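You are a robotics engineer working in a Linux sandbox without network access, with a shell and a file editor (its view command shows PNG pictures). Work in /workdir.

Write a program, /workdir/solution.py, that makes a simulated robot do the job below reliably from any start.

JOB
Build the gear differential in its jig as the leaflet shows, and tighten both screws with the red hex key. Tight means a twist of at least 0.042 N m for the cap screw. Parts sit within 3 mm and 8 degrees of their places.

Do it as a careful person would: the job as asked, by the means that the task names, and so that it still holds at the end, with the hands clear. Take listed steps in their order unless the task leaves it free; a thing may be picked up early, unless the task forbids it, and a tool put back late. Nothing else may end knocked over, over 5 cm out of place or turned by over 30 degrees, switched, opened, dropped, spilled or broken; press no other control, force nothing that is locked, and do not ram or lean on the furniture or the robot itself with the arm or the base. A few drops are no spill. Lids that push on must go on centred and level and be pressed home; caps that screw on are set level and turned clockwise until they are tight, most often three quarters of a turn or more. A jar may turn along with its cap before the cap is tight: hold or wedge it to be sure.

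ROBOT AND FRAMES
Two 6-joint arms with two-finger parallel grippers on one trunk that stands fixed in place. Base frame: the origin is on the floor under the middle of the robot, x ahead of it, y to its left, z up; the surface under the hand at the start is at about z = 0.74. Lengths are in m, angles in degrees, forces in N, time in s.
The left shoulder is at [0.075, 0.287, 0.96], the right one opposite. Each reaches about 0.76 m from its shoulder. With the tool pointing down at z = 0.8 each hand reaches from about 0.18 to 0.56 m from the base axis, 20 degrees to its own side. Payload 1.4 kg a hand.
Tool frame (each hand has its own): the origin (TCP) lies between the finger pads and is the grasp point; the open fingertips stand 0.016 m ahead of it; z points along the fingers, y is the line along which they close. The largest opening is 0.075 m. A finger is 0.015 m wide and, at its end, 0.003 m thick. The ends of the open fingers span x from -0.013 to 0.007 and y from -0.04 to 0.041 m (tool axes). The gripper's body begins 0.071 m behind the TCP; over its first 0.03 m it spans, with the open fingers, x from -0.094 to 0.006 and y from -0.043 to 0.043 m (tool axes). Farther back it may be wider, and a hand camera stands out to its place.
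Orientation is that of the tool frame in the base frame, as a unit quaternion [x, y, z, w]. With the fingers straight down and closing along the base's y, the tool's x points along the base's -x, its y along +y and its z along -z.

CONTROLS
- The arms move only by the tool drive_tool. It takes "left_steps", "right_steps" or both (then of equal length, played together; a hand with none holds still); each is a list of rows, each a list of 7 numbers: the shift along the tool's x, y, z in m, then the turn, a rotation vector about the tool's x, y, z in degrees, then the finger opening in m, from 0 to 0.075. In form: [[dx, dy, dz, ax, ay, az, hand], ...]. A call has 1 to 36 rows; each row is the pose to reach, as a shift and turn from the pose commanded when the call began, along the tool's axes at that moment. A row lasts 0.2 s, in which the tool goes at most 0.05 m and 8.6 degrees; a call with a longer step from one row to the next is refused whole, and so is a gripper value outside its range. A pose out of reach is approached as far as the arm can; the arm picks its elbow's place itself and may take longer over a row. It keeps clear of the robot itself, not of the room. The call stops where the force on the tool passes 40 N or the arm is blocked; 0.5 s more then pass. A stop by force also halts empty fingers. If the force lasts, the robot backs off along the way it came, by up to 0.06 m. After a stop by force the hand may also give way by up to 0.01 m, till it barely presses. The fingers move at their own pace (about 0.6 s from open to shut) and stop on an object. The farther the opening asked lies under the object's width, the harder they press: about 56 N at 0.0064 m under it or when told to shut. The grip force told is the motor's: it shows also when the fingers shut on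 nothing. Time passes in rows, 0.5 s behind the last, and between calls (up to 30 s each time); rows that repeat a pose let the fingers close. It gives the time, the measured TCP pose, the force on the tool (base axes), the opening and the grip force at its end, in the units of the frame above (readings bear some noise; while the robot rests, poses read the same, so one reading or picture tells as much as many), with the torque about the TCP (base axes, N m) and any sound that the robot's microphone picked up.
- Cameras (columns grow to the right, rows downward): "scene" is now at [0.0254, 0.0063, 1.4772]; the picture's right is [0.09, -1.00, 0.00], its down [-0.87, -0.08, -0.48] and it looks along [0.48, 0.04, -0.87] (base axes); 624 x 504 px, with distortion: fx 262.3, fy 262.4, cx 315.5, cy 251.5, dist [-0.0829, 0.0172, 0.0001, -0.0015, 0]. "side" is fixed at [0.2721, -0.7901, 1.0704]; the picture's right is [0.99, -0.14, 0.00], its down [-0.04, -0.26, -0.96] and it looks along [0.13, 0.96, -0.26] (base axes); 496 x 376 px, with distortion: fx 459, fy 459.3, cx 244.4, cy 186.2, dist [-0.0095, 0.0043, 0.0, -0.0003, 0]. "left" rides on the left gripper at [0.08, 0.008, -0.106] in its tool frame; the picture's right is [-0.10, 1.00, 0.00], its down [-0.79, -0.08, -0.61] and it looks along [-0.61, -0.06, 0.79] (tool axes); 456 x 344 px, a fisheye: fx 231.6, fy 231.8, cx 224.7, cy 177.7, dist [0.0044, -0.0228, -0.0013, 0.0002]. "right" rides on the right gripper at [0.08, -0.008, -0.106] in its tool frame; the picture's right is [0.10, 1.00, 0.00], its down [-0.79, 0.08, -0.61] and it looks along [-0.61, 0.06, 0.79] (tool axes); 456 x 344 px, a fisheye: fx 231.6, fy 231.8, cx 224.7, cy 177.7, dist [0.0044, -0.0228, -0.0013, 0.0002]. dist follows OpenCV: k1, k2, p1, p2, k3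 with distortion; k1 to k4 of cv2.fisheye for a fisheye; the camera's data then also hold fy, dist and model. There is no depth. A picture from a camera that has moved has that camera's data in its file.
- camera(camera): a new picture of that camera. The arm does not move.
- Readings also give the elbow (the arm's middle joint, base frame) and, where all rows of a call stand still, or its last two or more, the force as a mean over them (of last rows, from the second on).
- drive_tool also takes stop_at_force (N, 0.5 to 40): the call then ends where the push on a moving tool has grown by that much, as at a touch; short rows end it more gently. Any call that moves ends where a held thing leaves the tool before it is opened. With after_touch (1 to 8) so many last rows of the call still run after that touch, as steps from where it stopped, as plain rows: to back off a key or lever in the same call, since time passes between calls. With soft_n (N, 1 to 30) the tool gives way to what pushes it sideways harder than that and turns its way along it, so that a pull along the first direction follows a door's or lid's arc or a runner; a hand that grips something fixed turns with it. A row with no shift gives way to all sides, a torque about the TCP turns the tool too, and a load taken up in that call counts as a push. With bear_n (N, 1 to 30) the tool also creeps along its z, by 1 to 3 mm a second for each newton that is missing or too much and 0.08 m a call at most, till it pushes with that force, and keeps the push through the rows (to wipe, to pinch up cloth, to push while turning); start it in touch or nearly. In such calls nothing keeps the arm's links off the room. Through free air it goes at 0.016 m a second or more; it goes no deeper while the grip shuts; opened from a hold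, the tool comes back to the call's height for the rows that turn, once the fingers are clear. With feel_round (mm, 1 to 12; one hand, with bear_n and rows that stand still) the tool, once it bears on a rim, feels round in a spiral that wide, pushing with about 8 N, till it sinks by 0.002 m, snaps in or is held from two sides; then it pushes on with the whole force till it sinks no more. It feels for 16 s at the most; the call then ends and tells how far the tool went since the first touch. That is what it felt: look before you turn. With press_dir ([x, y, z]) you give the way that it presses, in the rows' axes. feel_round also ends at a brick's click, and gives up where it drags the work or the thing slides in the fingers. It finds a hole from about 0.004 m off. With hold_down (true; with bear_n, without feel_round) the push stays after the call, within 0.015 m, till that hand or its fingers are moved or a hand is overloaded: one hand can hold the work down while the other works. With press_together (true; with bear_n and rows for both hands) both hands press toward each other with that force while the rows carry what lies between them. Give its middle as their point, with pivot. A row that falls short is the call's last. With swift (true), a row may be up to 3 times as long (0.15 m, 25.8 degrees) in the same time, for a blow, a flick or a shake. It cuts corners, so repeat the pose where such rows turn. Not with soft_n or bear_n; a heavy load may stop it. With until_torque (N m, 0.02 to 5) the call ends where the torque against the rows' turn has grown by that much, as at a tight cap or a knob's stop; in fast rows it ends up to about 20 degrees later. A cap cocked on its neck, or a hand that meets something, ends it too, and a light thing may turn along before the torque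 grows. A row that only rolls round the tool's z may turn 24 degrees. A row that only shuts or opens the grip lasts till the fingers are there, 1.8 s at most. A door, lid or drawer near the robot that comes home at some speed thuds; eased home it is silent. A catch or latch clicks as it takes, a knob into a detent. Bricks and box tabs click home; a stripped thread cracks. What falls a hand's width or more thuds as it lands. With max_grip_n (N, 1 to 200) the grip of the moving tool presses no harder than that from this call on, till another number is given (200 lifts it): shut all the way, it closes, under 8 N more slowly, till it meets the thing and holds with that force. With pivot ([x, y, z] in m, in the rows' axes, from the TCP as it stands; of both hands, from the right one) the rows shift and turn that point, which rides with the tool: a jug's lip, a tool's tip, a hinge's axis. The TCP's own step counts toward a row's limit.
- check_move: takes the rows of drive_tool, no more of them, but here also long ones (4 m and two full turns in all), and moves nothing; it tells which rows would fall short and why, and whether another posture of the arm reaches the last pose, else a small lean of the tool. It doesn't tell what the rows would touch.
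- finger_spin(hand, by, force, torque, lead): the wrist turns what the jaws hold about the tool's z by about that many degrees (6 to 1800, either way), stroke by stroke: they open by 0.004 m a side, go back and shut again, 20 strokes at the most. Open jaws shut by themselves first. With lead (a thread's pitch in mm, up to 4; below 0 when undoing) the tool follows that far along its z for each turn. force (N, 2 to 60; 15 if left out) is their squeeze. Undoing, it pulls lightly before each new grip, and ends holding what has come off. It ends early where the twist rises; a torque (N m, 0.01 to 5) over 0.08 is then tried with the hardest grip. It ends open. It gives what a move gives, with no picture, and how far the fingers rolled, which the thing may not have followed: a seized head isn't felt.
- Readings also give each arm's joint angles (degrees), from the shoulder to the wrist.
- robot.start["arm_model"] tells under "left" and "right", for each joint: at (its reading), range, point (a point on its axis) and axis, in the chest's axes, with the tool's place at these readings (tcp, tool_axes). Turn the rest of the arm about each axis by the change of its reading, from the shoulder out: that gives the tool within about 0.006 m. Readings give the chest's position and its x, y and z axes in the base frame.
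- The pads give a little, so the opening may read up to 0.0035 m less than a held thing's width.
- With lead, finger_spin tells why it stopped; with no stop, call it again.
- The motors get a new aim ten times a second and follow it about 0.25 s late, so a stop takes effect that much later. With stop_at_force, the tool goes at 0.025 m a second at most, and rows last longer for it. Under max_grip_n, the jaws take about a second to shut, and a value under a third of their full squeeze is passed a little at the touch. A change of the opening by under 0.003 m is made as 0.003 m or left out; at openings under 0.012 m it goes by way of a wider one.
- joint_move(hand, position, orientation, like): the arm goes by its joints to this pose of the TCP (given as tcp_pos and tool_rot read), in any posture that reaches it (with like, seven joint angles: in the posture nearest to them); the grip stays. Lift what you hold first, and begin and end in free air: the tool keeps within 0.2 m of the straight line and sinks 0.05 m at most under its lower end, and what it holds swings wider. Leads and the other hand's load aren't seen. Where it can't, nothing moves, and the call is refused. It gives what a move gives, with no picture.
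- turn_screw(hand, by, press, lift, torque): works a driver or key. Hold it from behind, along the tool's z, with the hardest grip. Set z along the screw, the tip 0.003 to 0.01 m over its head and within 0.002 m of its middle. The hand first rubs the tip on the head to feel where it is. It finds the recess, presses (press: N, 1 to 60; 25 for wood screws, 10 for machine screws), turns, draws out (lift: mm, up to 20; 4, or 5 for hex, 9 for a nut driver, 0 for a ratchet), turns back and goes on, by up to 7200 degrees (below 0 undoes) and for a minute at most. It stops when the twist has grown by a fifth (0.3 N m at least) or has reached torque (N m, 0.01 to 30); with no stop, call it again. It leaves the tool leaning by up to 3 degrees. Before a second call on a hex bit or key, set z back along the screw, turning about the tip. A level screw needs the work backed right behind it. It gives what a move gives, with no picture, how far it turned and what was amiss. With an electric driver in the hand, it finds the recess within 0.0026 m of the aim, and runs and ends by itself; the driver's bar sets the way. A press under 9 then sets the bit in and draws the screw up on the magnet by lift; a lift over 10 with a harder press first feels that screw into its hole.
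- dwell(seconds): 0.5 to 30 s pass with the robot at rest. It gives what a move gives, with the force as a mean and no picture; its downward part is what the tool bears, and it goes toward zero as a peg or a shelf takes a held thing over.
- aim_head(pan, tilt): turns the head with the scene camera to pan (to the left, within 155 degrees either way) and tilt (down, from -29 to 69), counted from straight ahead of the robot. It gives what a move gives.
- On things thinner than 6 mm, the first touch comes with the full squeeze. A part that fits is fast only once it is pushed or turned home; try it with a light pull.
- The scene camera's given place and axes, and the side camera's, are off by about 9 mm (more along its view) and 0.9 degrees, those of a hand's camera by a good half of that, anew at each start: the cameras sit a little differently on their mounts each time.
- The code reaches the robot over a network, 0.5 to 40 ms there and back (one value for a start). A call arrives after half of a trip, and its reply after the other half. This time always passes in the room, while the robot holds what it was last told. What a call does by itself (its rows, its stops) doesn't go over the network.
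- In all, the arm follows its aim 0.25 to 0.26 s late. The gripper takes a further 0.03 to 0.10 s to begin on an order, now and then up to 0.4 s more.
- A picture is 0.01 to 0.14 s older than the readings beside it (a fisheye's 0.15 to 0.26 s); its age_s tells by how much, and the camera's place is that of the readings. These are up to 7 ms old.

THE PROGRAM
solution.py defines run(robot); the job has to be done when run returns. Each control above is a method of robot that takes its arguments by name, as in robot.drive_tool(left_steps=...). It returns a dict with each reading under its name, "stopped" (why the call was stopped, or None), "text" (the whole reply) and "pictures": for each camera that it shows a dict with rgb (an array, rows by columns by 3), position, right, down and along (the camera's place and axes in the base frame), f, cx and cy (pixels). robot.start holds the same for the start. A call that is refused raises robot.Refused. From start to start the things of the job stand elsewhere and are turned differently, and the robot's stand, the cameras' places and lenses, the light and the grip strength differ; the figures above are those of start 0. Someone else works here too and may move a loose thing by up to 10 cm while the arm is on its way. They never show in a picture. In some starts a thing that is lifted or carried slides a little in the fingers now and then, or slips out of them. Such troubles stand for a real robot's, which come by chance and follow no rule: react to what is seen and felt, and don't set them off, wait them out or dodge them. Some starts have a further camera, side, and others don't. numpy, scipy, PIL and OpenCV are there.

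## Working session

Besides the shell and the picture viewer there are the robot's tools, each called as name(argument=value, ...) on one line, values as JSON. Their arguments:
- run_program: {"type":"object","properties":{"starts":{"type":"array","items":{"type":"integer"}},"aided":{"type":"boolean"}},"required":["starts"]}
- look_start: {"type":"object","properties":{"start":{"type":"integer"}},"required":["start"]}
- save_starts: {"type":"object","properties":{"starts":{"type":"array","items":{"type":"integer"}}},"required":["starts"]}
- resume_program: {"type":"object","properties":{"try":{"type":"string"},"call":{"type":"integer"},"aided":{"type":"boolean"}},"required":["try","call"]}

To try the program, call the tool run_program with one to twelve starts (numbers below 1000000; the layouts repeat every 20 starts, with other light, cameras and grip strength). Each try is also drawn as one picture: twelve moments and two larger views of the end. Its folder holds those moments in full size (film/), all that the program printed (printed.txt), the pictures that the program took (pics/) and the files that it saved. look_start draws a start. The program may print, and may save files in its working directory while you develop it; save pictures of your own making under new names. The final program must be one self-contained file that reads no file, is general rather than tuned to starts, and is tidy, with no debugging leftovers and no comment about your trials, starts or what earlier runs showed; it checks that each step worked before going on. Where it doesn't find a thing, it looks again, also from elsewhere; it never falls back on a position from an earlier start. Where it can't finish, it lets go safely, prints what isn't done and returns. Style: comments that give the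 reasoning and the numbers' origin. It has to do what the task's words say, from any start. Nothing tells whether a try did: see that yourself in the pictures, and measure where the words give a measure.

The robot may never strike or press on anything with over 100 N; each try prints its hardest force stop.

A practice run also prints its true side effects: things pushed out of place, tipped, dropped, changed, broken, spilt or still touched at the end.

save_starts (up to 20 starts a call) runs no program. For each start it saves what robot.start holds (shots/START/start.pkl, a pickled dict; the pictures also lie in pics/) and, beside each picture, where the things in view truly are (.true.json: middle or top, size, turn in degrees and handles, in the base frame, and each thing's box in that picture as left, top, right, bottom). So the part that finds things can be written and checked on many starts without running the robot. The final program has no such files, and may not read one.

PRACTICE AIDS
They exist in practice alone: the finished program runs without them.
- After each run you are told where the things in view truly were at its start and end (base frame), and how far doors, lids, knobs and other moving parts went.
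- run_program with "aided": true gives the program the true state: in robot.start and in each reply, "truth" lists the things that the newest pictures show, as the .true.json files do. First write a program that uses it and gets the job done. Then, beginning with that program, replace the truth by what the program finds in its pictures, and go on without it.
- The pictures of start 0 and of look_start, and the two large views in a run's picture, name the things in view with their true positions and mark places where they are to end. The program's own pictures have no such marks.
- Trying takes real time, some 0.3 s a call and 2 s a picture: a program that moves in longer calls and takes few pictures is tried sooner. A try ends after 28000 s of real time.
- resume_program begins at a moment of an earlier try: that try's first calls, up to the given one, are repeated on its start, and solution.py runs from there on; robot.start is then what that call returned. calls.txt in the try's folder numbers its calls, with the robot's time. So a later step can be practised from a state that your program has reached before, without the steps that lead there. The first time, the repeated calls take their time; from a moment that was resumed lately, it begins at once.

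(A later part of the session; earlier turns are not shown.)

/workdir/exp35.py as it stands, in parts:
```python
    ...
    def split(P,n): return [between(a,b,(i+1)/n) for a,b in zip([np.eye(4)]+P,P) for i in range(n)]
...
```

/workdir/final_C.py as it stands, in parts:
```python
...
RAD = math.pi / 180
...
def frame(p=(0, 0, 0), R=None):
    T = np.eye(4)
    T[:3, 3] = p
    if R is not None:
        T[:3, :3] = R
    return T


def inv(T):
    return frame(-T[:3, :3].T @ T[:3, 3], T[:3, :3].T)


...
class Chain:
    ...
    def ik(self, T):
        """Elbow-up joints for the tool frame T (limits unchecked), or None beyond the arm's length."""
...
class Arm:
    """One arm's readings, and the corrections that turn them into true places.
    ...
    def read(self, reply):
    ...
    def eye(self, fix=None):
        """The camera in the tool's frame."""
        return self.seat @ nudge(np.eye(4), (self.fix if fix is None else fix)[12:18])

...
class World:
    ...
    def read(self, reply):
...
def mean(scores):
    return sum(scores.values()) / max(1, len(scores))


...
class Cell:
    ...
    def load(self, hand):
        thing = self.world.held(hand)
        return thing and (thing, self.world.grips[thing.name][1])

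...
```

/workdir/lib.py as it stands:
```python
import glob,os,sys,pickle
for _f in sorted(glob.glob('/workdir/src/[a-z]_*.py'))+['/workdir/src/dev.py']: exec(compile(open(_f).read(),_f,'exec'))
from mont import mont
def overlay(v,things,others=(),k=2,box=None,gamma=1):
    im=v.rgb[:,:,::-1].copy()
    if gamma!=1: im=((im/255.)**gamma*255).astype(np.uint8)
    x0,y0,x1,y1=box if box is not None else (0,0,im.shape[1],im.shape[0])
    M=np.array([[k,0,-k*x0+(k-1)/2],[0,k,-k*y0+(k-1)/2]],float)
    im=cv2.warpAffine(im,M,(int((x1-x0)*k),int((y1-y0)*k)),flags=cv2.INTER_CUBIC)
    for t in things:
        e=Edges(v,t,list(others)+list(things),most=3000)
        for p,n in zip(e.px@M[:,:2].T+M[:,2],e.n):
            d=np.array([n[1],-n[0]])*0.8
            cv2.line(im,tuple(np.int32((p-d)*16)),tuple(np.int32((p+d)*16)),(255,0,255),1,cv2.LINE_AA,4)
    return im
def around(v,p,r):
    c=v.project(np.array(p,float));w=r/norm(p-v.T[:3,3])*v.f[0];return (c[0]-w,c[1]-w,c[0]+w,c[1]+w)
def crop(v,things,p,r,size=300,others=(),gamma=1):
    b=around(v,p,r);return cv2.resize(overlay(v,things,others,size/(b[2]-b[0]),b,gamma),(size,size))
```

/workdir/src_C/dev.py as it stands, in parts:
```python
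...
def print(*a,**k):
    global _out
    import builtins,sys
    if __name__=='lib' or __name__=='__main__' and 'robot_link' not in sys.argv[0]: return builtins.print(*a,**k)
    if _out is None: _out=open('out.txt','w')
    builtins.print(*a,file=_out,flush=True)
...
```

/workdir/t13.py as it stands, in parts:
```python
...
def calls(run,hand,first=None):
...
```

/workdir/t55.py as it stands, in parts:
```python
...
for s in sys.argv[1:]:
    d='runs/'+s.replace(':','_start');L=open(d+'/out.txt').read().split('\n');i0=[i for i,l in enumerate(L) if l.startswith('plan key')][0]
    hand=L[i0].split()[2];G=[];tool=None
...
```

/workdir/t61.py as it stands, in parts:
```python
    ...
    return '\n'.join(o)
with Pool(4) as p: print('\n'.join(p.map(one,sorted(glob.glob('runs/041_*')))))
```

run_program(starts=[220,221,222,223,224,225,226,227,228,229,230,231])

```text
start 220: the program ran to its end; ended at 2073 s after 1277 calls; force stops 0; side effects: none; picture: runs/042_start220/film.png
truly, at the start (base frame, m): differential case middle [0.248, 0.132, 0.762], turned 120.0 degrees; sun gear middle [0.38, 0.352, 0.759], turned 91.0 degrees; planet cross middle [0.464, 0.134, 0.751], turned -44.0 degrees; sun gear middle [0.418, 0.265, 0.767], turned -86.0 degrees; gasket middle [0.289, -0.126, 0.758], turned -90.0 degrees; ring gear middle [0.464, -0.109, 0.75], turned -40.0 degrees; hub bearing middle [0.276, -0.196, 0.76], turned -90.0 degrees; drive cup middle [0.322, 0.218, 0.759], turned -171.0 degrees; cap screw middle [0.391, -0.162, 0.757], turned 123.0 degrees; cap screw middle [0.303, -0.295, 0.749], turned -140.0 degrees; red hex key middle [0.389, -0.218, 0.795], turned -90.0 degrees; flange board middle [0.334, -0.171, 0.762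], turned -90.0 degrees; differential jig middle [0.355, 0.02, 0.761], turned -90.0 degrees; gear board middle [0.366, 0.206, 0.759], turned -86.0 degrees; differential leaflet middle [0.668, -0.021, 0.873], turned -77.0 degrees
truly, at the end (base frame, m): differential case middle [0.355, 0.02, 0.791], turned 89.0 degrees; sun gear middle [0.355, 0.02, 0.777], turned 46.0 degrees; planet cross middle [0.355, 0.019, 0.8], turned 45.0 degrees; sun gear middle [0.355, 0.02, 0.823], turned -129.0 degrees; gasket middle [0.355, 0.02, 0.808], turned -91.0 degrees; ring gear middle [0.355, 0.02, 0.819], turned -91.0 degrees; hub bearing middle [0.355, 0.019, 0.821], turned -60.0 degrees; drive cup middle [0.355, 0.02, 0.84], turned -154.0 degrees; cap screw middle [0.355, 0.042, 0.81], turned 107.0 degrees; cap screw middle [0.355, -0.003, 0.81], turned 137.0 degrees; red hex key middle [0.389, -0.219, 0.795], turned -91.0 degrees; gear board middle [0.366, 0.206, 0.759], turned -86.0 degrees; flange board middle [0.334, -0.171, 0.762], turned -90.0 degrees; towel tray middle [0.275, -0.795, 0.755], turned -90.0 degrees
At 170 s: case done
At 227 s: lower sun done
At 390 s: cross done
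At 454 s: upper sun done
At 536 s: gasket done
At 620 s: ring done
At 682 s: first screw done
At 766 s: second screw done
At 1296 s: first screw tight done
At 1719 s: second screw tight done
At 1910 s: key back done
At 1985 s: bearing done
At 2066 s: cup done

start 221: the program ran to its end; ended at 1747 s after 1051 calls; force stops 0; side effects: none; picture: runs/042_start221/film.png
truly, at the start (base frame, m): differential case middle [0.245, 0.128, 0.762], turned 81.0 degrees; sun gear middle [0.364, 0.384, 0.759], turned 28.0 degrees; planet cross middle [0.46, 0.142, 0.748], turned 54.0 degrees; sun gear middle [0.41, 0.285, 0.767], turned -90.0 degrees; gasket middle [0.29, -0.144, 0.758], turned -85.0 degrees; ring gear middle [0.461, -0.132, 0.75], turned 102.0 degrees; hub bearing middle [0.283, -0.215, 0.76], turned -85.0 degrees; drive cup middle [0.27, 0.192, 0.759], turned 57.0 degrees; cap screw middle [0.293, -0.259, 0.757], turned -130.0 degrees; red hex key middle [0.397, -0.229, 0.795], turned -85.0 degrees; flange board middle [0.339, -0.186, 0.762], turned -85.0 degrees; differential jig middle [0.355, 0.02, 0.761], turned -90.0 degrees; gear board middle [0.355, 0.23, 0.759], turned -90.0 degrees; differential leaflet middle [0.681, 0.074, 0.873], turned -104.0 degrees
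truly, at the end (base frame, m): differential case middle [0.355, 0.02, 0.791], turned 89.0 degrees; sun gear middle [0.355, 0.02, 0.777], turned -13.0 degrees; planet cross middle [0.355, 0.02, 0.8], turned 44.0 degrees; sun gear middle [0.355, 0.02, 0.823], turned -134.0 degrees; gasket middle [0.355, 0.02, 0.808], turned -92.0 degrees; ring gear middle [0.355, 0.02, 0.819], turned 179.0 degrees; hub bearing middle [0.355, 0.02, 0.821], turned -71.0 degrees; drive cup middle [0.355, 0.02, 0.84], turned 89.0 degrees; cap screw middle [0.356, 0.042, 0.81], turned -164.0 degrees; cap screw middle [0.355, -0.002, 0.81], turned 177.0 degrees; red hex key middle [0.398, -0.229, 0.795], turned -84.0 degrees; gear board middle [0.355, 0.23, 0.759], turned -90.0 degrees; flange board middle [0.339, -0.186, 0.762], turned -85.0 degrees; towel tray middle [0.275, -0.795, 0.755], turned -90.0 degrees
At 148 s: case done
At 231 s: lower sun done
At 302 s: cross done
At 359 s: upper sun done
At 440 s: gasket done
At 555 s: ring done
At 622 s: first screw done
At 733 s: second screw done
At 1198 s: first screw tight done
At 1538 s: second screw tight done
At 1566 s: key back done
At 1650 s: bearing done
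At 1740 s: cup done

start 222: the program ran to its end; ended at 1934 s after 1110 calls; force stops 0; side effects: none; picture: runs/042_start222/film.png
truly, at the start (base frame, m): differential case middle [0.256, 0.288, 0.762], turned 46.0 degrees; sun gear middle [0.347, 0.262, 0.767], turned 3.0 degrees; planet cross middle [0.399, 0.151, 0.758], turned 133.0 degrees; sun gear middle [0.4, 0.225, 0.767], turned -94.0 degrees; gasket middle [0.316, -0.203, 0.758], turned -88.0 degrees; ring gear middle [0.431, -0.202, 0.758], turned 43.0 degrees; hub bearing middle [0.305, -0.273, 0.76], turned -88.0 degrees; drive cup middle [0.236, 0.177, 0.748], turned -96.0 degrees; cap screw middle [0.378, -0.14, 0.749], turned -110.0 degrees; cap screw middle [0.319, -0.322, 0.757], turned 89.0 degrees; red hex key middle [0.419, -0.293, 0.795], turned -88.0 degrees; differential jig middle [0.355, -0.03, 0.761], turned -90.0 degrees; gear board middle [0.342, 0.174, 0.759], turned -94.0 degrees; flange board middle [0.362, -0.246, 0.762], turned -88.0 degrees; differential leaflet middle [0.658, -0.021, 0.873], turned -85.0 degrees
truly, at the end (base frame, m): differential case middle [0.355, -0.03, 0.791], turned 88.0 degrees; sun gear middle [0.355, -0.03, 0.777], turned -12.0 degrees; planet cross middle [0.354, -0.03, 0.8], turned 43.0 degrees; sun gear middle [0.355, -0.03, 0.823], turned -121.0 degrees; gasket middle [0.355, -0.03, 0.808], turned -91.0 degrees; ring gear middle [0.355, -0.03, 0.819], turned -2.0 degrees; hub bearing middle [0.355, -0.031, 0.821], turned -46.0 degrees; drive cup middle [0.355, -0.031, 0.84], turned -134.0 degrees; cap screw middle [0.354, -0.052, 0.81], turned 104.0 degrees; cap screw middle [0.356, -0.008, 0.81],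 turned 179.0 degrees; red hex key middle [0.418, -0.292, 0.795], turned -89.0 degrees; flange board middle [0.362, -0.246, 0.762], turned -88.0 degrees; gear board middle [0.342, 0.174, 0.759], turned -94.0 degrees
At 169 s: case done
At 245 s: lower sun done
At 336 s: cross done
At 399 s: upper sun done
At 474 s: gasket done
At 554 s: ring done
At 631 s: first screw done
At 702 s: second screw done
At 1151 s: first screw tight done
At 1588 s: second screw tight done
At 1624 s: key back done
At 1693 s: bearing done
At 1927 s: cup done

start 223: the program ran to its end; ended at 4008 s after 2397 calls; force stops 4, the hardest at 40 N; side effects: none; picture: runs/042_start223/film.png
truly, at the start (base frame, m): differential case middle [0.3, 0.126, 0.77], turned -84.0 degrees; sun gear middle [0.355, 0.226, 0.767], turned 13.0 degrees; planet cross middle [0.421, 0.083, 0.755], turned 15.0 degrees; sun gear middle [0.416, 0.23, 0.767], turned -78.0 degrees; gasket middle [0.321, -0.171, 0.758], turned -95.0 degrees; ring gear middle [0.461, -0.141, 0.756], turned 44.0 degrees; hub bearing middle [0.302, -0.24, 0.76], turned -95.0 degrees; drive cup middle [0.373, 0.162, 0.759], turned 102.0 degrees; cap screw middle [0.421, -0.343, 0.749], turned 178.0 degrees; cap screw middle [0.285, -0.352, 0.749], turned 102.0 degrees; red hex key middle [0.413, -0.272, 0.795], turned -95.0 degrees; differential jig middle [0.355, -0.03, 0.761], turned -90.0 degrees; gear board middle [0.374, 0.165, 0.759], turned -78.0 degrees; flange board middle [0.362, -0.22, 0.762], turned -95.0 degrees; differential leaflet middle [0.681, -0.066, 0.873], turned -91.0 degrees
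truly, at the end (base frame, m): differential case middle [0.357, -0.027, 0.791], turned -90.0 degrees; sun gear middle [0.357, -0.028, 0.777], turned 13.0 degrees; planet cross middle [0.357, -0.027, 0.8], turned -45.0 degrees; sun gear middle [0.357, -0.027, 0.823], turned -61.0 degrees; gasket middle [0.357, -0.027, 0.808], turned 0.0 degrees; ring gear middle [0.356, -0.027, 0.819], turned 90.0 degrees; hub bearing middle [0.356, -0.027, 0.821], turned -49.0 degrees; drive cup middle [0.373, 0.162, 0.759], turned 102.0 degrees; cap screw middle [0.357, -0.005, 0.81], turned -114.0 degrees; cap screw middle [0.357, -0.05, 0.81], turned -24.0 degrees; red hex key middle [0.413, -0.272, 0.795], turned -94.0 degrees; flange board middle [0.362, -0.22, 0.762], turned -95.0 degrees; gear board middle [0.374, 0.165, 0.759], turned -78.0 degrees
At 151 s: case done
At 208 s: lower sun done
At 805 s: the cross does not go in; trying again
At 917 s: cross done
At 980 s: upper sun done
At 1016 s: stopped in row 3 (right hand): the force on the tool passed its limit at 40 N (the readings are from after the stop); the commanded pose is now the measured one; trying again
At 1278 s: the gasket does not go in; trying again
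At 1317 s: stopped in row 3 (right hand): the force on the tool passed its limit at 40 N (the readings are from after the stop); the commanded pose is now the measured one; trying again
At 1348 s: stopped in row 3 (right hand): the force on the tool passed its limit at 40 N (the readings are from after the stop); the commanded pose is now the measured one; trying again
At 1423 s: gasket done
At 1454 s: stopped in row 8 (right hand): the held thing left the tool; the commanded pose is now the measured one; trying again
At 1543 s: ring done
At 1607 s: first screw done
At 1908 s: the second screw was not found; trying again
At 1953 s: no grip on the second screw; trying again
At 2125 s: stopped in row 4 (right hand): the force on the tool passed its limit at 40 N (the readings are from after the stop); the commanded pose is now the measured one; trying again
At 2731 s: the second screw does not go in; trying again
At 2742 s: stopped in row 35 (right hand): the held thing left the tool; the commanded pose is now the measured one; trying again
At 2938 s: second screw done
At 3482 s: first screw tight done
At 3882 s: second screw tight done
At 3909 s: key back done
At 3990 s: bearing done
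Stopped, as it takes too long. Not done: cup

start 224: the program ran to its end; ended at 4097 s after 2836 calls; force stops 0; side effects: none; picture: runs/042_start224/film.png
truly, at the start (base frame, m): differential case middle [0.435, 0.044, 0.766], turned 11.0 degrees; sun gear middle [0.466, 0.32, 0.759], turned -108.0 degrees; planet cross middle [0.546, 0.165, 0.755], turned -80.0 degrees; sun gear middle [0.548, 0.23, 0.767], turned -90.0 degrees; gasket middle [0.444, -0.2, 0.758], turned -89.0 degrees; ring gear middle [0.565, -0.153, 0.758], turned -15.0 degrees; hub bearing middle [0.432, -0.27, 0.76], turned -89.0 degrees; drive cup middle [0.386, 0.223, 0.748], turned 90.0 degrees; cap screw middle [0.45, -0.157, 0.757], turned 169.0 degrees; cap screw middle [0.514, -0.363, 0.749], turned -110.0 degrees; red hex key middle [0.545, -0.292, 0.795], turned -89.0 degrees; gear board middle [0.493, 0.175, 0.759], turned -90.0 degrees; flange board middle [0.49, -0.244, 0.762], turned -89.0 degrees; differential jig middle [0.505, -0.03, 0.761], turned -90.0 degrees
truly, at the end (base frame, m): differential case middle [0.505, -0.029, 0.791], turned -90.0 degrees; sun gear middle [0.505, -0.029, 0.777], turned -103.0 degrees; planet cross middle [0.505, -0.03, 0.8], turned -135.0 degrees; sun gear middle [0.505, -0.03, 0.823], turned -120.0 degrees; gasket middle [0.505, -0.029, 0.808], turned 90.0 degrees; ring gear middle [0.504, -0.029, 0.819], turned 0.0 degrees; hub bearing middle [0.432, -0.27, 0.76], turned -89.0 degrees; drive cup middle [0.386, 0.223, 0.748], turned 90.0 degrees; cap screw middle [0.505, -0.052, 0.814], turned 171.0 degrees; cap screw middle [0.505, -0.007, 0.81], turned 145.0 degrees; red hex key middle [0.546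, -0.291, 0.795], turned -70.0 degrees; flange board middle [0.49, -0.244, 0.762], turned -89.0 degrees; gear board middle [0.493, 0.175, 0.759], turned -90.0 degrees
At 222 s: case done
At 307 s: lower sun done
At 364 s: cross done
At 430 s: upper sun done
At 512 s: gasket done
At 546 s: stopped in row 9 (right hand): the held thing left the tool; the commanded pose is now the measured one; trying again
At 759 s: ring done
At 812 s: the right arm can't reach there; trying again
At 912 s: first screw done
At 1005 s: second screw done
At 1671 s: the first screw does not get tight; trying again
At 1740 s: the right arm can't reach there; trying again
At 3043 s: the first screw does not get tight; trying again
At 3488 s: first screw tight done
Stopped, as it takes too long. Not done: second screw tight, key back, bearing, cup

start 225: the program ran to its end; ended at 1825 s after 1101 calls; force stops 0; side effects: none; picture: runs/042_start225/film.png
truly, at the start (base frame, m): differential case middle [0.346, 0.064, 0.762], turned -171.0 degrees; sun gear middle [0.576, 0.315, 0.759], turned 129.0 degrees; planet cross middle [0.367, 0.235, 0.748], turned -38.0 degrees; sun gear middle [0.51, 0.185, 0.767], turned -90.0 degrees; gasket middle [0.375, -0.245, 0.758], turned -84.0 degrees; ring gear middle [0.461, -0.236, 0.758], turned -84.0 degrees; hub bearing middle [0.37, -0.316, 0.76], turned -84.0 degrees; drive cup middle [0.456, 0.027, 0.751], turned -167.0 degrees; cap screw middle [0.555, -0.199, 0.749], turned -11.0 degrees; cap screw middle [0.449, -0.365, 0.757], turned 123.0 degrees; red hex key middle [0.484, -0.327, 0.795], turned -84.0 degrees; flange board middle [0.424, -0.285, 0.762], turned -84.0 degrees; differential jig middle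 [0.455, -0.08, 0.761], turned -90.0 degrees; gear board middle [0.455, 0.13, 0.759], turned -90.0 degrees; differential leaflet middle [0.736, -0.162, 0.873], turned -79.0 degrees
truly, at the end (base frame, m): differential case middle [0.455, -0.08, 0.791], turned 89.0 degrees; sun gear middle [0.454, -0.08, 0.777], turned 70.0 degrees; planet cross middle [0.454, -0.079, 0.8], turned -46.0 degrees; sun gear middle [0.454, -0.079, 0.823], turned -124.0 degrees; gasket middle [0.455, -0.08, 0.808], turned -91.0 degrees; ring gear middle [0.454, -0.08, 0.819], turned 179.0 degrees; hub bearing middle [0.454, -0.08, 0.821], turned -10.0 degrees; drive cup middle [0.455, -0.079, 0.84], turned -123.0 degrees; cap screw middle [0.454, -0.102, 0.81], turned 114.0 degrees; cap screw middle [0.455, -0.057, 0.81], turned -94.0 degrees; red hex key middle [0.484, -0.326, 0.795], turned -83.0 degrees; flange board middle [0.424, -0.285, 0.762], turned -84.0 degrees; gear board middle [0.455, 0.13, 0.759], turned -90.0 degrees; differential jig middle [0.455, -0.08, 0.761], turned -90.0 degrees
At 157 s: case done
At 234 s: lower sun done
At 306 s: cross done
At 359 s: upper sun done
At 441 s: gasket done
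At 516 s: ring done
At 638 s: first screw done
At 716 s: second screw done
At 1165 s: first screw tight done
At 1620 s: second screw tight done
At 1651 s: key back done
At 1726 s: bearing done
At 1817 s: cup done

start 226: the program ran to its end; ended at 4079 s after 2962 calls; force stops 0; side effects: none; picture: runs/042_start226/film.png
truly, at the start (base frame, m): differential case middle [0.421, 0.207, 0.766], turned -177.0 degrees; sun gear middle [0.435, 0.484, 0.759], turned -30.0 degrees; planet cross middle [0.414, 0.356, 0.755], turned 26.0 degrees; sun gear middle [0.499, 0.377, 0.767], turned -92.0 degrees; gasket middle [0.416, -0.052, 0.758], turned -93.0 degrees; ring gear middle [0.555, -0.064, 0.758], turned -60.0 degrees; hub bearing middle [0.399, -0.122, 0.76], turned -93.0 degrees; drive cup middle [0.518, 0.431, 0.748], turned -5.0 degrees; gear board middle [0.442, 0.324, 0.759], turned -92.0 degrees; differential jig middle [0.455, 0.12, 0.761], turned -90.0 degrees; towel tray middle [0.375, -0.695, 0.755], turned -90.0 degrees; red hex key middle [0.511, -0.151, 0.795], turned -93.0 degrees; flange board middle [0.458, -0.1, 0.762], turned -93.0 degrees; differential leaflet middle [0.755, 0.108, 0.873], turned -102.0 degrees
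truly, at the end (base frame, m): differential case middle [0.455, 0.12, 0.791], turned 90.0 degrees; sun gear middle [0.455, 0.119, 0.777], turned -61.0 degrees; planet cross middle [0.455, 0.119, 0.8], turned 45.0 degrees; sun gear middle [0.455, 0.119, 0.823], turned -106.0 degrees; gasket middle [0.455, 0.12, 0.808], turned -90.0 degrees; ring gear middle [0.455, 0.12, 0.819], turned 0.0 degrees; hub bearing middle [0.399, -0.122, 0.76], turned -93.0 degrees; drive cup middle [0.518, 0.431, 0.748], turned -5.0 degrees; cap screw middle [0.455, 0.098, 0.813], turned -28.0 degrees; gear board middle [0.442, 0.324, 0.759], turned -92.0 degrees; towel tray middle [0.375, -0.695, 0.755], turned -90.0 degrees; differential jig middle [0.455, 0.12, 0.761], turned -90.0 degrees; red hex key middle [0.51, -0.15, 0.795], turned -97.0 degrees
At 229 s: case done
At 302 s: lower sun done
At 383 s: cross done
At 446 s: upper sun done
At 526 s: gasket done
At 655 s: ring done
At 736 s: first screw done
At 852 s: second screw done
At 1561 s: first screw tight done
At 2503 s: the second screw does not get tight; trying again
At 3371 s: the second screw does not get tight; trying again
At 3865 s: the second screw does not get tight; trying again
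Stopped, as it takes too long. Not done: second screw tight, key back, bearing, cup

start 227: the program ran to its end; ended at 2857 s after 1764 calls; force stops 0; side effects: none; picture: runs/042_start227/film.png
truly, at the start (base frame, m): differential case middle [0.239, 0.197, 0.764], turned -162.0 degrees; sun gear middle [0.373, 0.369, 0.759], turned -118.0 degrees; planet cross middle [0.395, 0.163, 0.757], turned -175.0 degrees; sun gear middle [0.41, 0.285, 0.767], turned -90.0 degrees; gasket middle [0.333, -0.148, 0.758], turned -90.0 degrees; ring gear middle [0.459, -0.157, 0.758], turned 7.0 degrees; hub bearing middle [0.32, -0.218, 0.76], turned -90.0 degrees; drive cup middle [0.319, 0.217, 0.759], turned 0.0 degrees; cap screw middle [0.246, -0.165, 0.749], turned -29.0 degrees; cap screw middle [0.323, -0.338, 0.749], turned -88.0 degrees; red hex key middle [0.433, -0.241, 0.795], turned -90.0 degrees; flange board middle [0.378, -0.193, 0.762], turned -90.0 degrees; differential jig middle [0.355, 0.02, 0.761], turned -90.0 degrees; gear board middle [0.355, 0.23, 0.759], turned -90.0 degrees; differential leaflet middle [0.657, 0.118, 0.873], turned -100.0 degrees
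truly, at the end (base frame, m): differential case middle [0.355, 0.02, 0.791], turned -92.0 degrees; sun gear middle [0.355, 0.02, 0.777], turned -165.0 degrees; planet cross middle [0.355, 0.02, 0.8], turned -47.0 degrees; sun gear middle [0.355, 0.021, 0.823], turned -137.0 degrees; gasket middle [0.355, 0.02, 0.808], turned -92.0 degrees; ring gear middle [0.355, 0.021, 0.819], turned -2.0 degrees; hub bearing middle [0.355, 0.021, 0.821], turned -16.0 degrees; drive cup middle [0.355, 0.021, 0.84], turned 163.0 degrees; cap screw middle [0.354, -0.002, 0.81], turned 161.0 degrees; cap screw middle [0.356, 0.042, 0.81], turned -26.0 degrees; red hex key middle [0.433, -0.241, 0.795], turned -90.0 degrees; gear board middle [0.355, 0.23, 0.759], turned -90.0 degrees; flange board middle [0.378, -0.193, 0.762], turned -90.0 degrees; towel tray middle [0.275, -0.795, 0.755], turned -90.0 degrees
At 204 s: case done
At 276 s: lower sun done
At 314 s: stopped in row 8 (left hand): the held thing left the tool; the commanded pose is now the measured one; trying again
At 430 s: cross done
At 498 s: upper sun done
At 587 s: gasket done
At 671 s: ring done
At 747 s: first screw done
At 834 s: second screw done
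At 1394 s: the key, as it sat in the fingers, had no room to turn the first screw; trying again
At 1508 s: first screw tight done
At 1867 s: the key, as it sat in the fingers, had no room to turn the second screw; trying again
At 2643 s: second screw tight done
At 2693 s: key back done
At 2764 s: bearing done
At 2850 s: cup done

start 228: the program ran to its end; ended at 4041 s after 2970 calls; force stops 0; side effects: none; picture: runs/042_start228/film.png
truly, at the start (base frame, m): differential case middle [0.35, 0.344, 0.762], turned 87.0 degrees; sun gear middle [0.443, 0.417, 0.767], turned -155.0 degrees; planet cross middle [0.521, 0.314, 0.755], turned -98.0 degrees; sun gear middle [0.51, 0.385, 0.767], turned -90.0 degrees; gasket middle [0.398, -0.047, 0.758], turned -93.0 degrees; ring gear middle [0.562, -0.003, 0.75], turned 168.0 degrees; hub bearing middle [0.382, -0.116, 0.76], turned -93.0 degrees; drive cup middle [0.474, 0.227, 0.751], turned 0.0 degrees; cap screw middle [0.375, -0.002, 0.757], turned 57.0 degrees; red hex key middle [0.494, -0.144, 0.795], turned -93.0 degrees; towel tray middle [0.375, -0.695, 0.755], turned -90.0 degrees; gear board middle [0.455, 0.33, 0.759], turned -90.0 degrees; flange board middle [0.441, -0.094, 0.762], turned -93.0 degrees
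truly, at the end (base frame, m): differential case middle [0.455, 0.12, 0.791], turned 91.0 degrees; sun gear middle [0.456, 0.12, 0.777], turned -150.0 degrees; planet cross middle [0.455, 0.121, 0.8], turned 136.0 degrees; sun gear middle [0.455, 0.121, 0.823], turned -29.0 degrees; gasket middle [0.455, 0.12, 0.808], turned 1.0 degrees; ring gear middle [0.455, 0.12, 0.819], turned -179.0 degrees; hub bearing middle [0.382, -0.116, 0.76], turned -93.0 degrees; drive cup middle [0.474, 0.227, 0.751], turned 0.0 degrees; cap screw middle [0.456, 0.098, 0.813], turned 131.0 degrees; gear board middle [0.455, 0.33, 0.759], turned -90.0 degrees; towel tray middle [0.375, -0.695, 0.755], turned -90.0 degrees; red hex key middle [0.494, -0.144, 0.795], turned -93.0 degrees; differential jig middle [0.455, 0.12, 0.761], turned -90.0 degrees; flange board middle [0.441, -0.094, 0.762], turned -93.0 degrees
At 168 s: case done
At 221 s: lower sun done
At 304 s: cross done
At 366 s: upper sun done
At 440 s: gasket done
At 580 s: ring done
At 651 s: first screw done
At 727 s: second screw done
At 1300 s: the first screw does not get tight; trying again
At 2543 s: first screw tight done
At 3028 s: the second screw does not get tight; trying again
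Stopped, as it takes too long. Not done: second screw tight, key back, bearing, cup

start 229: the program ran to its end; ended at 4053 s after 2861 calls; force stops 0; side effects: none; picture: runs/042_start229/film.png
truly, at the start (base frame, m): differential case middle [0.451, 0.243, 0.77], turned 177.0 degrees; sun gear middle [0.429, 0.459, 0.759], turned 26.0 degrees; planet cross middle [0.546, 0.288, 0.751], turned 134.0 degrees; sun gear middle [0.515, 0.363, 0.767], turned -98.0 degrees; gasket middle [0.409, -0.062, 0.758], turned -82.0 degrees; ring gear middle [0.553, -0.008, 0.756], turned 63.0 degrees; hub bearing middle [0.406, -0.133, 0.76], turned -82.0 degrees; drive cup middle [0.501, 0.434, 0.751], turned 112.0 degrees; cap screw middle [0.494, -0.075, 0.757], turned 143.0 degrees; cap screw middle [0.407, -0.187, 0.757], turned -10.0 degrees; gear board middle [0.453, 0.317, 0.759], turned -98.0 degrees; towel tray middle [0.375, -0.695, 0.755], turned -90.0 degrees; red hex key middle [0.521, -0.141, 0.795], turned -82.0 degrees
truly, at the end (base frame, m): differential case middle [0.455, 0.12, 0.791], turned 90.0 degrees; sun gear middle [0.455, 0.119, 0.777], turned 28.0 degrees; planet cross middle [0.455, 0.12, 0.8], turned -135.0 degrees; sun gear middle [0.455, 0.12, 0.823], turned -121.0 degrees; gasket middle [0.455, 0.12, 0.808], turned -90.0 degrees; ring gear middle [0.455, 0.12, 0.819], turned 90.0 degrees; hub bearing middle [0.406, -0.133, 0.76], turned -82.0 degrees; drive cup middle [0.501, 0.434, 0.751], turned 112.0 degrees; cap screw middle [0.455, 0.097, 0.812], turned 6.0 degrees; cap screw middle [0.455, 0.142, 0.81], turned -66.0 degrees; gear board middle [0.453, 0.317, 0.759], turned -98.0 degrees;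 towel tray middle [0.375, -0.695, 0.755], turned -90.0 degrees; differential jig middle [0.455, 0.12, 0.761], turned -90.0 degrees; red hex key middle [0.521, -0.14, 0.795], turned -81.0 degrees
At 159 s: case done
At 219 s: lower sun done
At 335 s: cross done
At 392 s: upper sun done
At 492 s: the gasket does not sit right; trying again
At 549 s: gasket done
At 728 s: ring done
At 777 s: stopped in row 8 (left hand): the held thing left the tool; the commanded pose is now the measured one; trying again
At 882 s: first screw done
At 958 s: second screw done
At 1793 s: first screw tight done
At 2950 s: the second screw does not get tight; trying again
Stopped, as it takes too long. Not done: second screw tight, key back, bearing, cup

start 230: the program ran to its end; ended at 4010 s after 2467 calls; force stops 0; side effects: none; picture: runs/042_start230/film.png
truly, at the start (base frame, m): differential case middle [0.321, 0.183, 0.77], turned 64.0 degrees; sun gear middle [0.368, 0.299, 0.767], turned 71.0 degrees; planet cross middle [0.512, 0.194, 0.748], turned -29.0 degrees; sun gear middle [0.449, 0.285, 0.767], turned -84.0 degrees; gasket middle [0.363, -0.12, 0.758], turned -91.0 degrees; ring gear middle [0.502, -0.131, 0.758], turned 92.0 degrees; hub bearing middle [0.348, -0.19, 0.76], turned -91.0 degrees; drive cup middle [0.419, 0.226, 0.759], turned -47.0 degrees; cap screw middle [0.298, -0.092, 0.749], turned -30.0 degrees; cap screw middle [0.379, -0.296, 0.749], turned 40.0 degrees; red hex key middle [0.461, -0.215, 0.795], turned -91.0 degrees; gear board middle [0.401, 0.224, 0.759], turned -84.0 degrees; flange board middle [0.407, -0.166, 0.762], turned -91.0 degrees; differential jig middle [0.405, 0.02, 0.761], turned -90.0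 degrees; differential leaflet middle [0.73, -0.036, 0.873], turned -76.0 degrees
truly, at the end (base frame, m): differential case middle [0.405, 0.02, 0.791], turned 89.0 degrees; sun gear middle [0.405, 0.02, 0.777], turned 44.0 degrees; planet cross middle [0.405, 0.02, 0.8], turned -45.0 degrees; sun gear middle [0.404, 0.02, 0.823], turned -89.0 degrees; gasket middle [0.405, 0.02, 0.808], turned -1.0 degrees; ring gear middle [0.404, 0.02, 0.819], turned 89.0 degrees; hub bearing middle [0.349, -0.19, 0.76], turned -91.0 degrees; drive cup middle [0.352, 0.237, 0.759], turned -86.0 degrees; cap screw middle [0.405, -0.003, 0.81], turned -153.0 degrees; cap screw middle [0.405, 0.042, 0.81], turned 45.0 degrees; gear board middle [0.401, 0.224, 0.759], turned -84.0 degrees; flange board middle [0.407, -0.166, 0.762], turned -91.0 degrees; towel tray middle [0.325, -0.795, 0.755], turned -90.0 degrees
At 163 s: case done
At 227 s: lower sun done
At 318 s: cross done
At 352 s: stopped in row 6 (left hand): the held thing left the tool; the commanded pose is now the measured one; trying again
At 437 s: upper sun done
At 516 s: gasket done
At 593 s: ring done
At 685 s: first screw done
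At 769 s: second screw done
At 1576 s: first screw tight done
At 2036 s: the second screw does not get tight; trying again
At 2512 s: second screw tight done
At 2747 s: the key does not go in; trying again
At 2995 s: the key does not go in; trying again
At 3174 s: the key has fallen off; trying again
At 3435 s: the key can't be made out; trying again
At 3770 s: the key can't be made out; trying again
Stopped, as it takes too long. Not done: key back, bearing, cup

start 231: the program ran to its end; ended at 1279 s after 702 calls; force stops 0; side effects: none; picture: runs/042_start231/film.png
truly, at the start (base frame, m): differential case middle [0.302, 0.193, 0.77], turned 41.0 degrees; sun gear middle [0.311, 0.279, 0.759], turned 84.0 degrees; planet cross middle [0.386, 0.173, 0.755], turned 20.0 degrees; sun gear middle [0.41, 0.235, 0.767], turned -90.0 degrees; gasket middle [0.321, -0.2, 0.758], turned -89.0 degrees; ring gear middle [0.459, -0.165, 0.757], turned 76.0 degrees; hub bearing middle [0.309, -0.27, 0.76], turned -89.0 degrees; drive cup middle [0.323, 0.072, 0.748], turned -179.0 degrees; red hex key middle [0.422, -0.291, 0.795], turned -89.0 degrees; flange board middle [0.367, -0.244, 0.762], turned -89.0 degrees; differential jig middle [0.355, -0.03, 0.761], turned -90.0 degrees; gear board middle [0.355, 0.18, 0.759], turned -90.0 degrees
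truly, at the end (base frame, m): differential case middle [0.355, -0.03, 0.791], turned 91.0 degrees; sun gear middle [0.355, -0.029, 0.777], turned 73.0 degrees; planet cross middle [0.355, -0.029, 0.8], turned 46.0 degrees; sun gear middle [0.354, -0.029, 0.823], turned 175.0 degrees; gasket middle [0.355, -0.03, 0.808], turned 1.0 degrees; ring gear middle [0.355, -0.029, 0.819], turned 91.0 degrees; hub bearing middle [0.309, -0.27, 0.76], turned -89.0 degrees; drive cup middle [0.323, 0.072, 0.748], turned -179.0 degrees; red hex key middle [0.422, -0.291, 0.795], turned -89.0 degrees; flange board middle [0.367, -0.244, 0.762], turned -89.0 degrees; gear board middle [0.355, 0.18, 0.759], turned -90.0 degrees
At 234 s: case done
At 262 s: stopped in row 7 (left hand): the held thing left the tool; the commanded pose is now the measured one; trying again
At 386 s: lower sun done
At 470 s: cross done
At 534 s: upper sun done
At 655 s: the gasket does not sit right; trying again
At 758 s: the gasket does not sit right; trying again
At 831 s: gasket done
At 931 s: ring done
At 1066 s: first screw done
At 1109 s: stopped in row 15 (right hand): the held thing left the tool; the commanded pose is now the measured one; trying again
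At 1168 s: the grip on the second screw failed; trying again
At 1181 s: no grip on the second screw; trying again
At 1206 s: no grip on the second screw; trying again
At 1233 s: no grip on the second screw; trying again
Stopped, as no grip on the second screw. Not done: second screw, first screw tight, second screw tight, key back, bearing, cup
```

```bash
cd /workdir; ls runs/042_start226 | head; ls runs/042_start226/pics | wc -l; ls runs/042_start226/pics | tail -4; sed -n 1200,1230p runs/042_start226/calls.txt | cut -c1-330; cat runs/042_start226/pics/$(ls runs/042_start226/pics | grep json | tail -1) | head -c 700
```

```text
calls.txt
film
film.png
pics
printed.txt
solution.py
1452
984_left.json
984_left.png
994_left.json
994_left.png
1200 1799.8 s camera
1201 1800.5 s camera
1202 1804.8 s drive_tool
1203 1808.0 s drive_tool
1204 1808.0 s camera
1205 1812.1 s drive_tool
1206 1812.2 s camera
1207 1812.3 s camera
1208 1816.4 s drive_tool
1209 1817.8 s drive_tool
1210 1817.8 s camera
1211 1819.4 s drive_tool
1212 1820.5 s drive_tool
1213 1822.1 s drive_tool
1214 1823.6 s drive_tool
1215 1825.1 s drive_tool
1216 1826.3 s drive_tool
1217 1827.6 s drive_tool
1218 1827.6 s camera
1219 1829.6 s drive_tool
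1220 1830.9 s drive_tool
1221 1830.9 s camera
1222 1832.7 s drive_tool
1223 1834.2 s drive_tool
1224 1835.4 s drive_tool
1225 1836.5 s drive_tool
1226 1837.8 s drive_tool
1227 1837.8 s camera
1228 1839.8 s drive_tool
1229 1841.2 s drive_tool
1230 1841.2 s camera
{"position": [0.3502, 0.0743, 0.8684], "right": [-0.5652, 0.8111, 0.1505], "down": [-0.167, -0.2911, 0.942], "along": [0.8079, 0.5073, 0.3], "f": 231.6, "cx": 224.7, "cy": 177.7, "fy": 231.8, "dist": [0.0044, -0.0228, -0.0013, 0.0002], "model": "fisheye", "age_s": 0.234}
```

View /workdir/runs/042_start231/film.png

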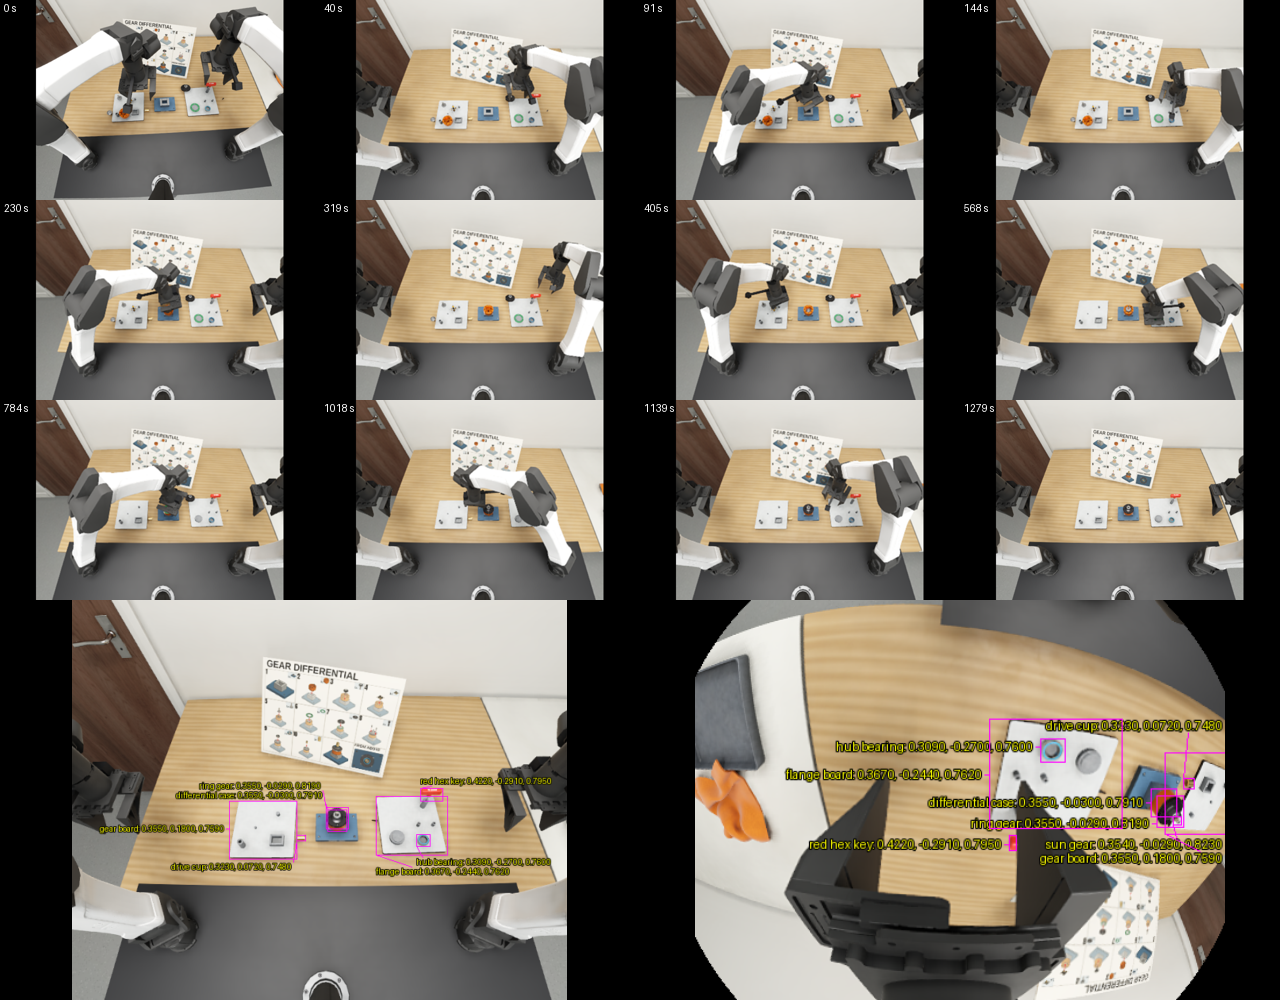

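View /workdir/runs/042_start230/film.png

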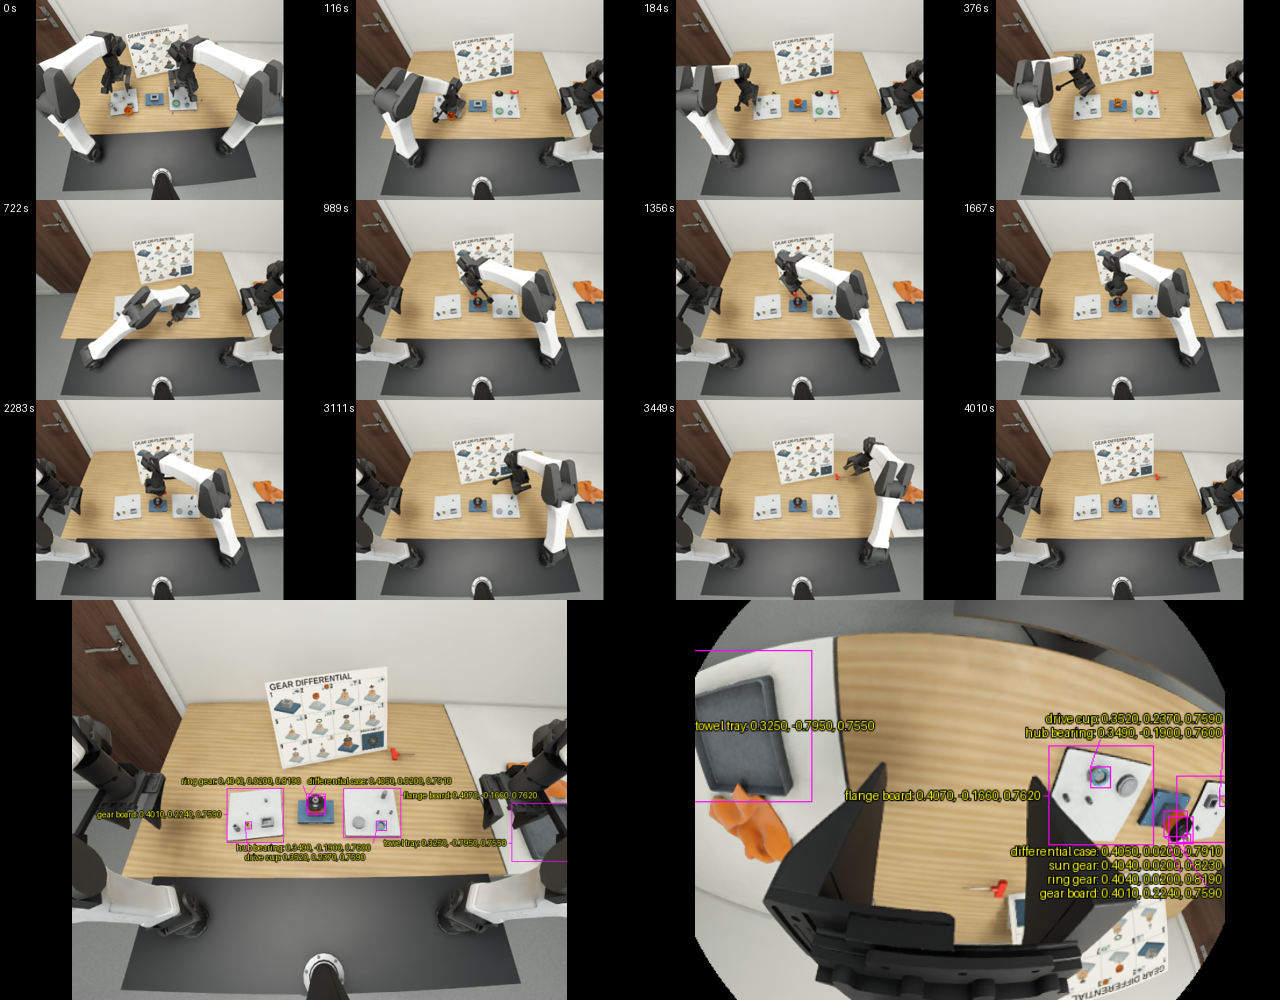

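```bash
cd /workdir && cat > t62.py <<'E'
import sys,glob,re,json,os
from lib import *
def spans(d):
    if os.path.exists(d+'/out.txt'):
        m=dict(re.findall(r'CHECKPOINT (.*?) call \d+ t (\S+)',open(d+'/out.txt').read()))
    else: m={b:a for a,b in re.findall(r'At (\d+) s: (.*?) done',open(d+'/printed.txt').read())}
    m={k:float(v) for k,v in m.items()}
    if 'second screw' not in m: return []
    e=m.get('second screw tight',9e9)
    return [(m['second screw'],m['first screw tight']),(m['first screw tight'],e)] if 'first screw tight' in m else [(m['second screw'],e)]
st=pickle.load(open(glob.glob('shots/*/start.pkl')[0],'rb'));A={h:Arm(st,h) for h in('left','right')}
def pose(d,n):
    for h in A:
        f='%s/pics/%03d_%s.json'%(d,n,h)
        if os.path.exists(f):
            j=json.load(open(f));R=np.array([j['right'],j['down'],j['along']]).T;R=Rotation.from_matrix(R).as_matrix()
            return h,frame(j['position'],R)@inv(A[h].eye())
    return None,None
if __name__=='__main__':
  for d in sorted(glob.glob('runs/041_*')+glob.glob('runs/042_*')):
    C=[(int(l.split()[0]),float(l.split()[1]),l.split()[3]) for l in open(d+'/calls.txt') if l[0].isdigit()]
    for a,b in spans(d):
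        c=[x for x in C if a<x[1]<=b];cams=[i for i,x in enumerate(c) if x[2]=='camera'];N=[];Q=[];S=0
        for i,j in zip(cams,cams[1:]):
            dt=np.diff([x[1] for x in c[i:j]])
            if j-i>1 and dt.max()<1.9 and len(dt)<=9:
                h,T=pose(d,c[j][0]);h0,T0=pose(d,c[i][0])
                if T is not None and T0 is not None and h==h0 and T[2,3]<T0[2,3]-.002:
                    q=A[h].chain.ik(T);N.append(j-i-2);Q.append(np.r_[q/RAD,(q[2]-A[h].chain.crank)/RAD,math.acos(-T[2,2])/RAD]);hh=h
        if N: N=np.array(N);print(d[5:],hh[0],'%5.0f s'%(c[-1][1]-a),'feels %3d'%len(N),'inch %.1f maxed %.2f'%(N.mean(),(N>=8).mean()),'q',np.median(Q,0).round(0))
E
python3 t62.py
```

```text
041_start202 r   436 s feels   1 inch 4.0 maxed 0.00 q [ 44.  27.  89.  65.  -6. -86.  75.   6.]
041_start204 r   582 s feels   3 inch 4.3 maxed 0.00 q [ 18.  47.  63.  58. -46. -58.  49.  48.]
041_start207 r   400 s feels   1 inch 0.0 maxed 0.00 q [-10.  25. 123.  33.  -2.   5. 109.   3.]
041_start212 r   553 s feels   1 inch 5.0 maxed 0.00 q [ 30.  33.  78.  74. -11. -94.  65.  12.]
041_start215 r   462 s feels   1 inch 1.0 maxed 0.00 q [-19.  33. 114.  31.  -3.  42. 101.   3.]
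041_start216 r   823 s feels   3 inch 8.0 maxed 1.00 q [ 48.  39.  69.  70. -22. -92.  55.  22.]
041_start217 r   681 s feels   1 inch 8.0 maxed 1.00 q [ 47.  32.  81.  67. -10. -92.  67.  10.]
041_start219 r   440 s feels   1 inch 4.0 maxed 0.00 q [ 49.  42.  64.  72. -24. -95.  50.  24.]
042_start220 r   528 s feels   4 inch 6.2 maxed 0.50 q [ 52.  43.  62.  73. -11. -89.  49.  11.]
042_start223 r   542 s feels   1 inch 3.0 maxed 0.00 q [ 47.  37.  73.  73.  -6. -85.  59.   7.]
042_start224 r  2482 s feels   2 inch 4.0 maxed 0.00 q [19. 46. 74. 40. 10. 21. 60. 47.]
042_start224 r   609 s feels   1 inch 3.0 maxed 0.00 q [ 19.  45.  66.  51. -47. -61.  52.  50.]
042_start226 l   707 s feels   1 inch 5.0 maxed 0.00 q [-39.  24. 107.  25. -60. -58.  93.  63.]
042_start226 l  2518 s feels   2 inch 4.5 maxed 0.00 q [-38.  17. 136. -44. -36. -10. 123.  74.]
042_start227 r  1135 s feels   1 inch 8.0 maxed 1.00 q [ 49.  41.  65.  75.  -5. -56.  51.   5.]
042_start229 l  2260 s feels   2 inch 4.5 maxed 0.00 q [-32.  16. 127. -22. -22. -11. 114.  65.]
042_start230 r   805 s feels   1 inch 8.0 maxed 1.00 q [ 45.  53.  44.  75. -13. -58.  31.  15.]
042_start230 r   936 s feels   1 inch 5.0 maxed 0.00 q [ 42.  45.  58.  76. -14. -82.  44.  14.]
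```

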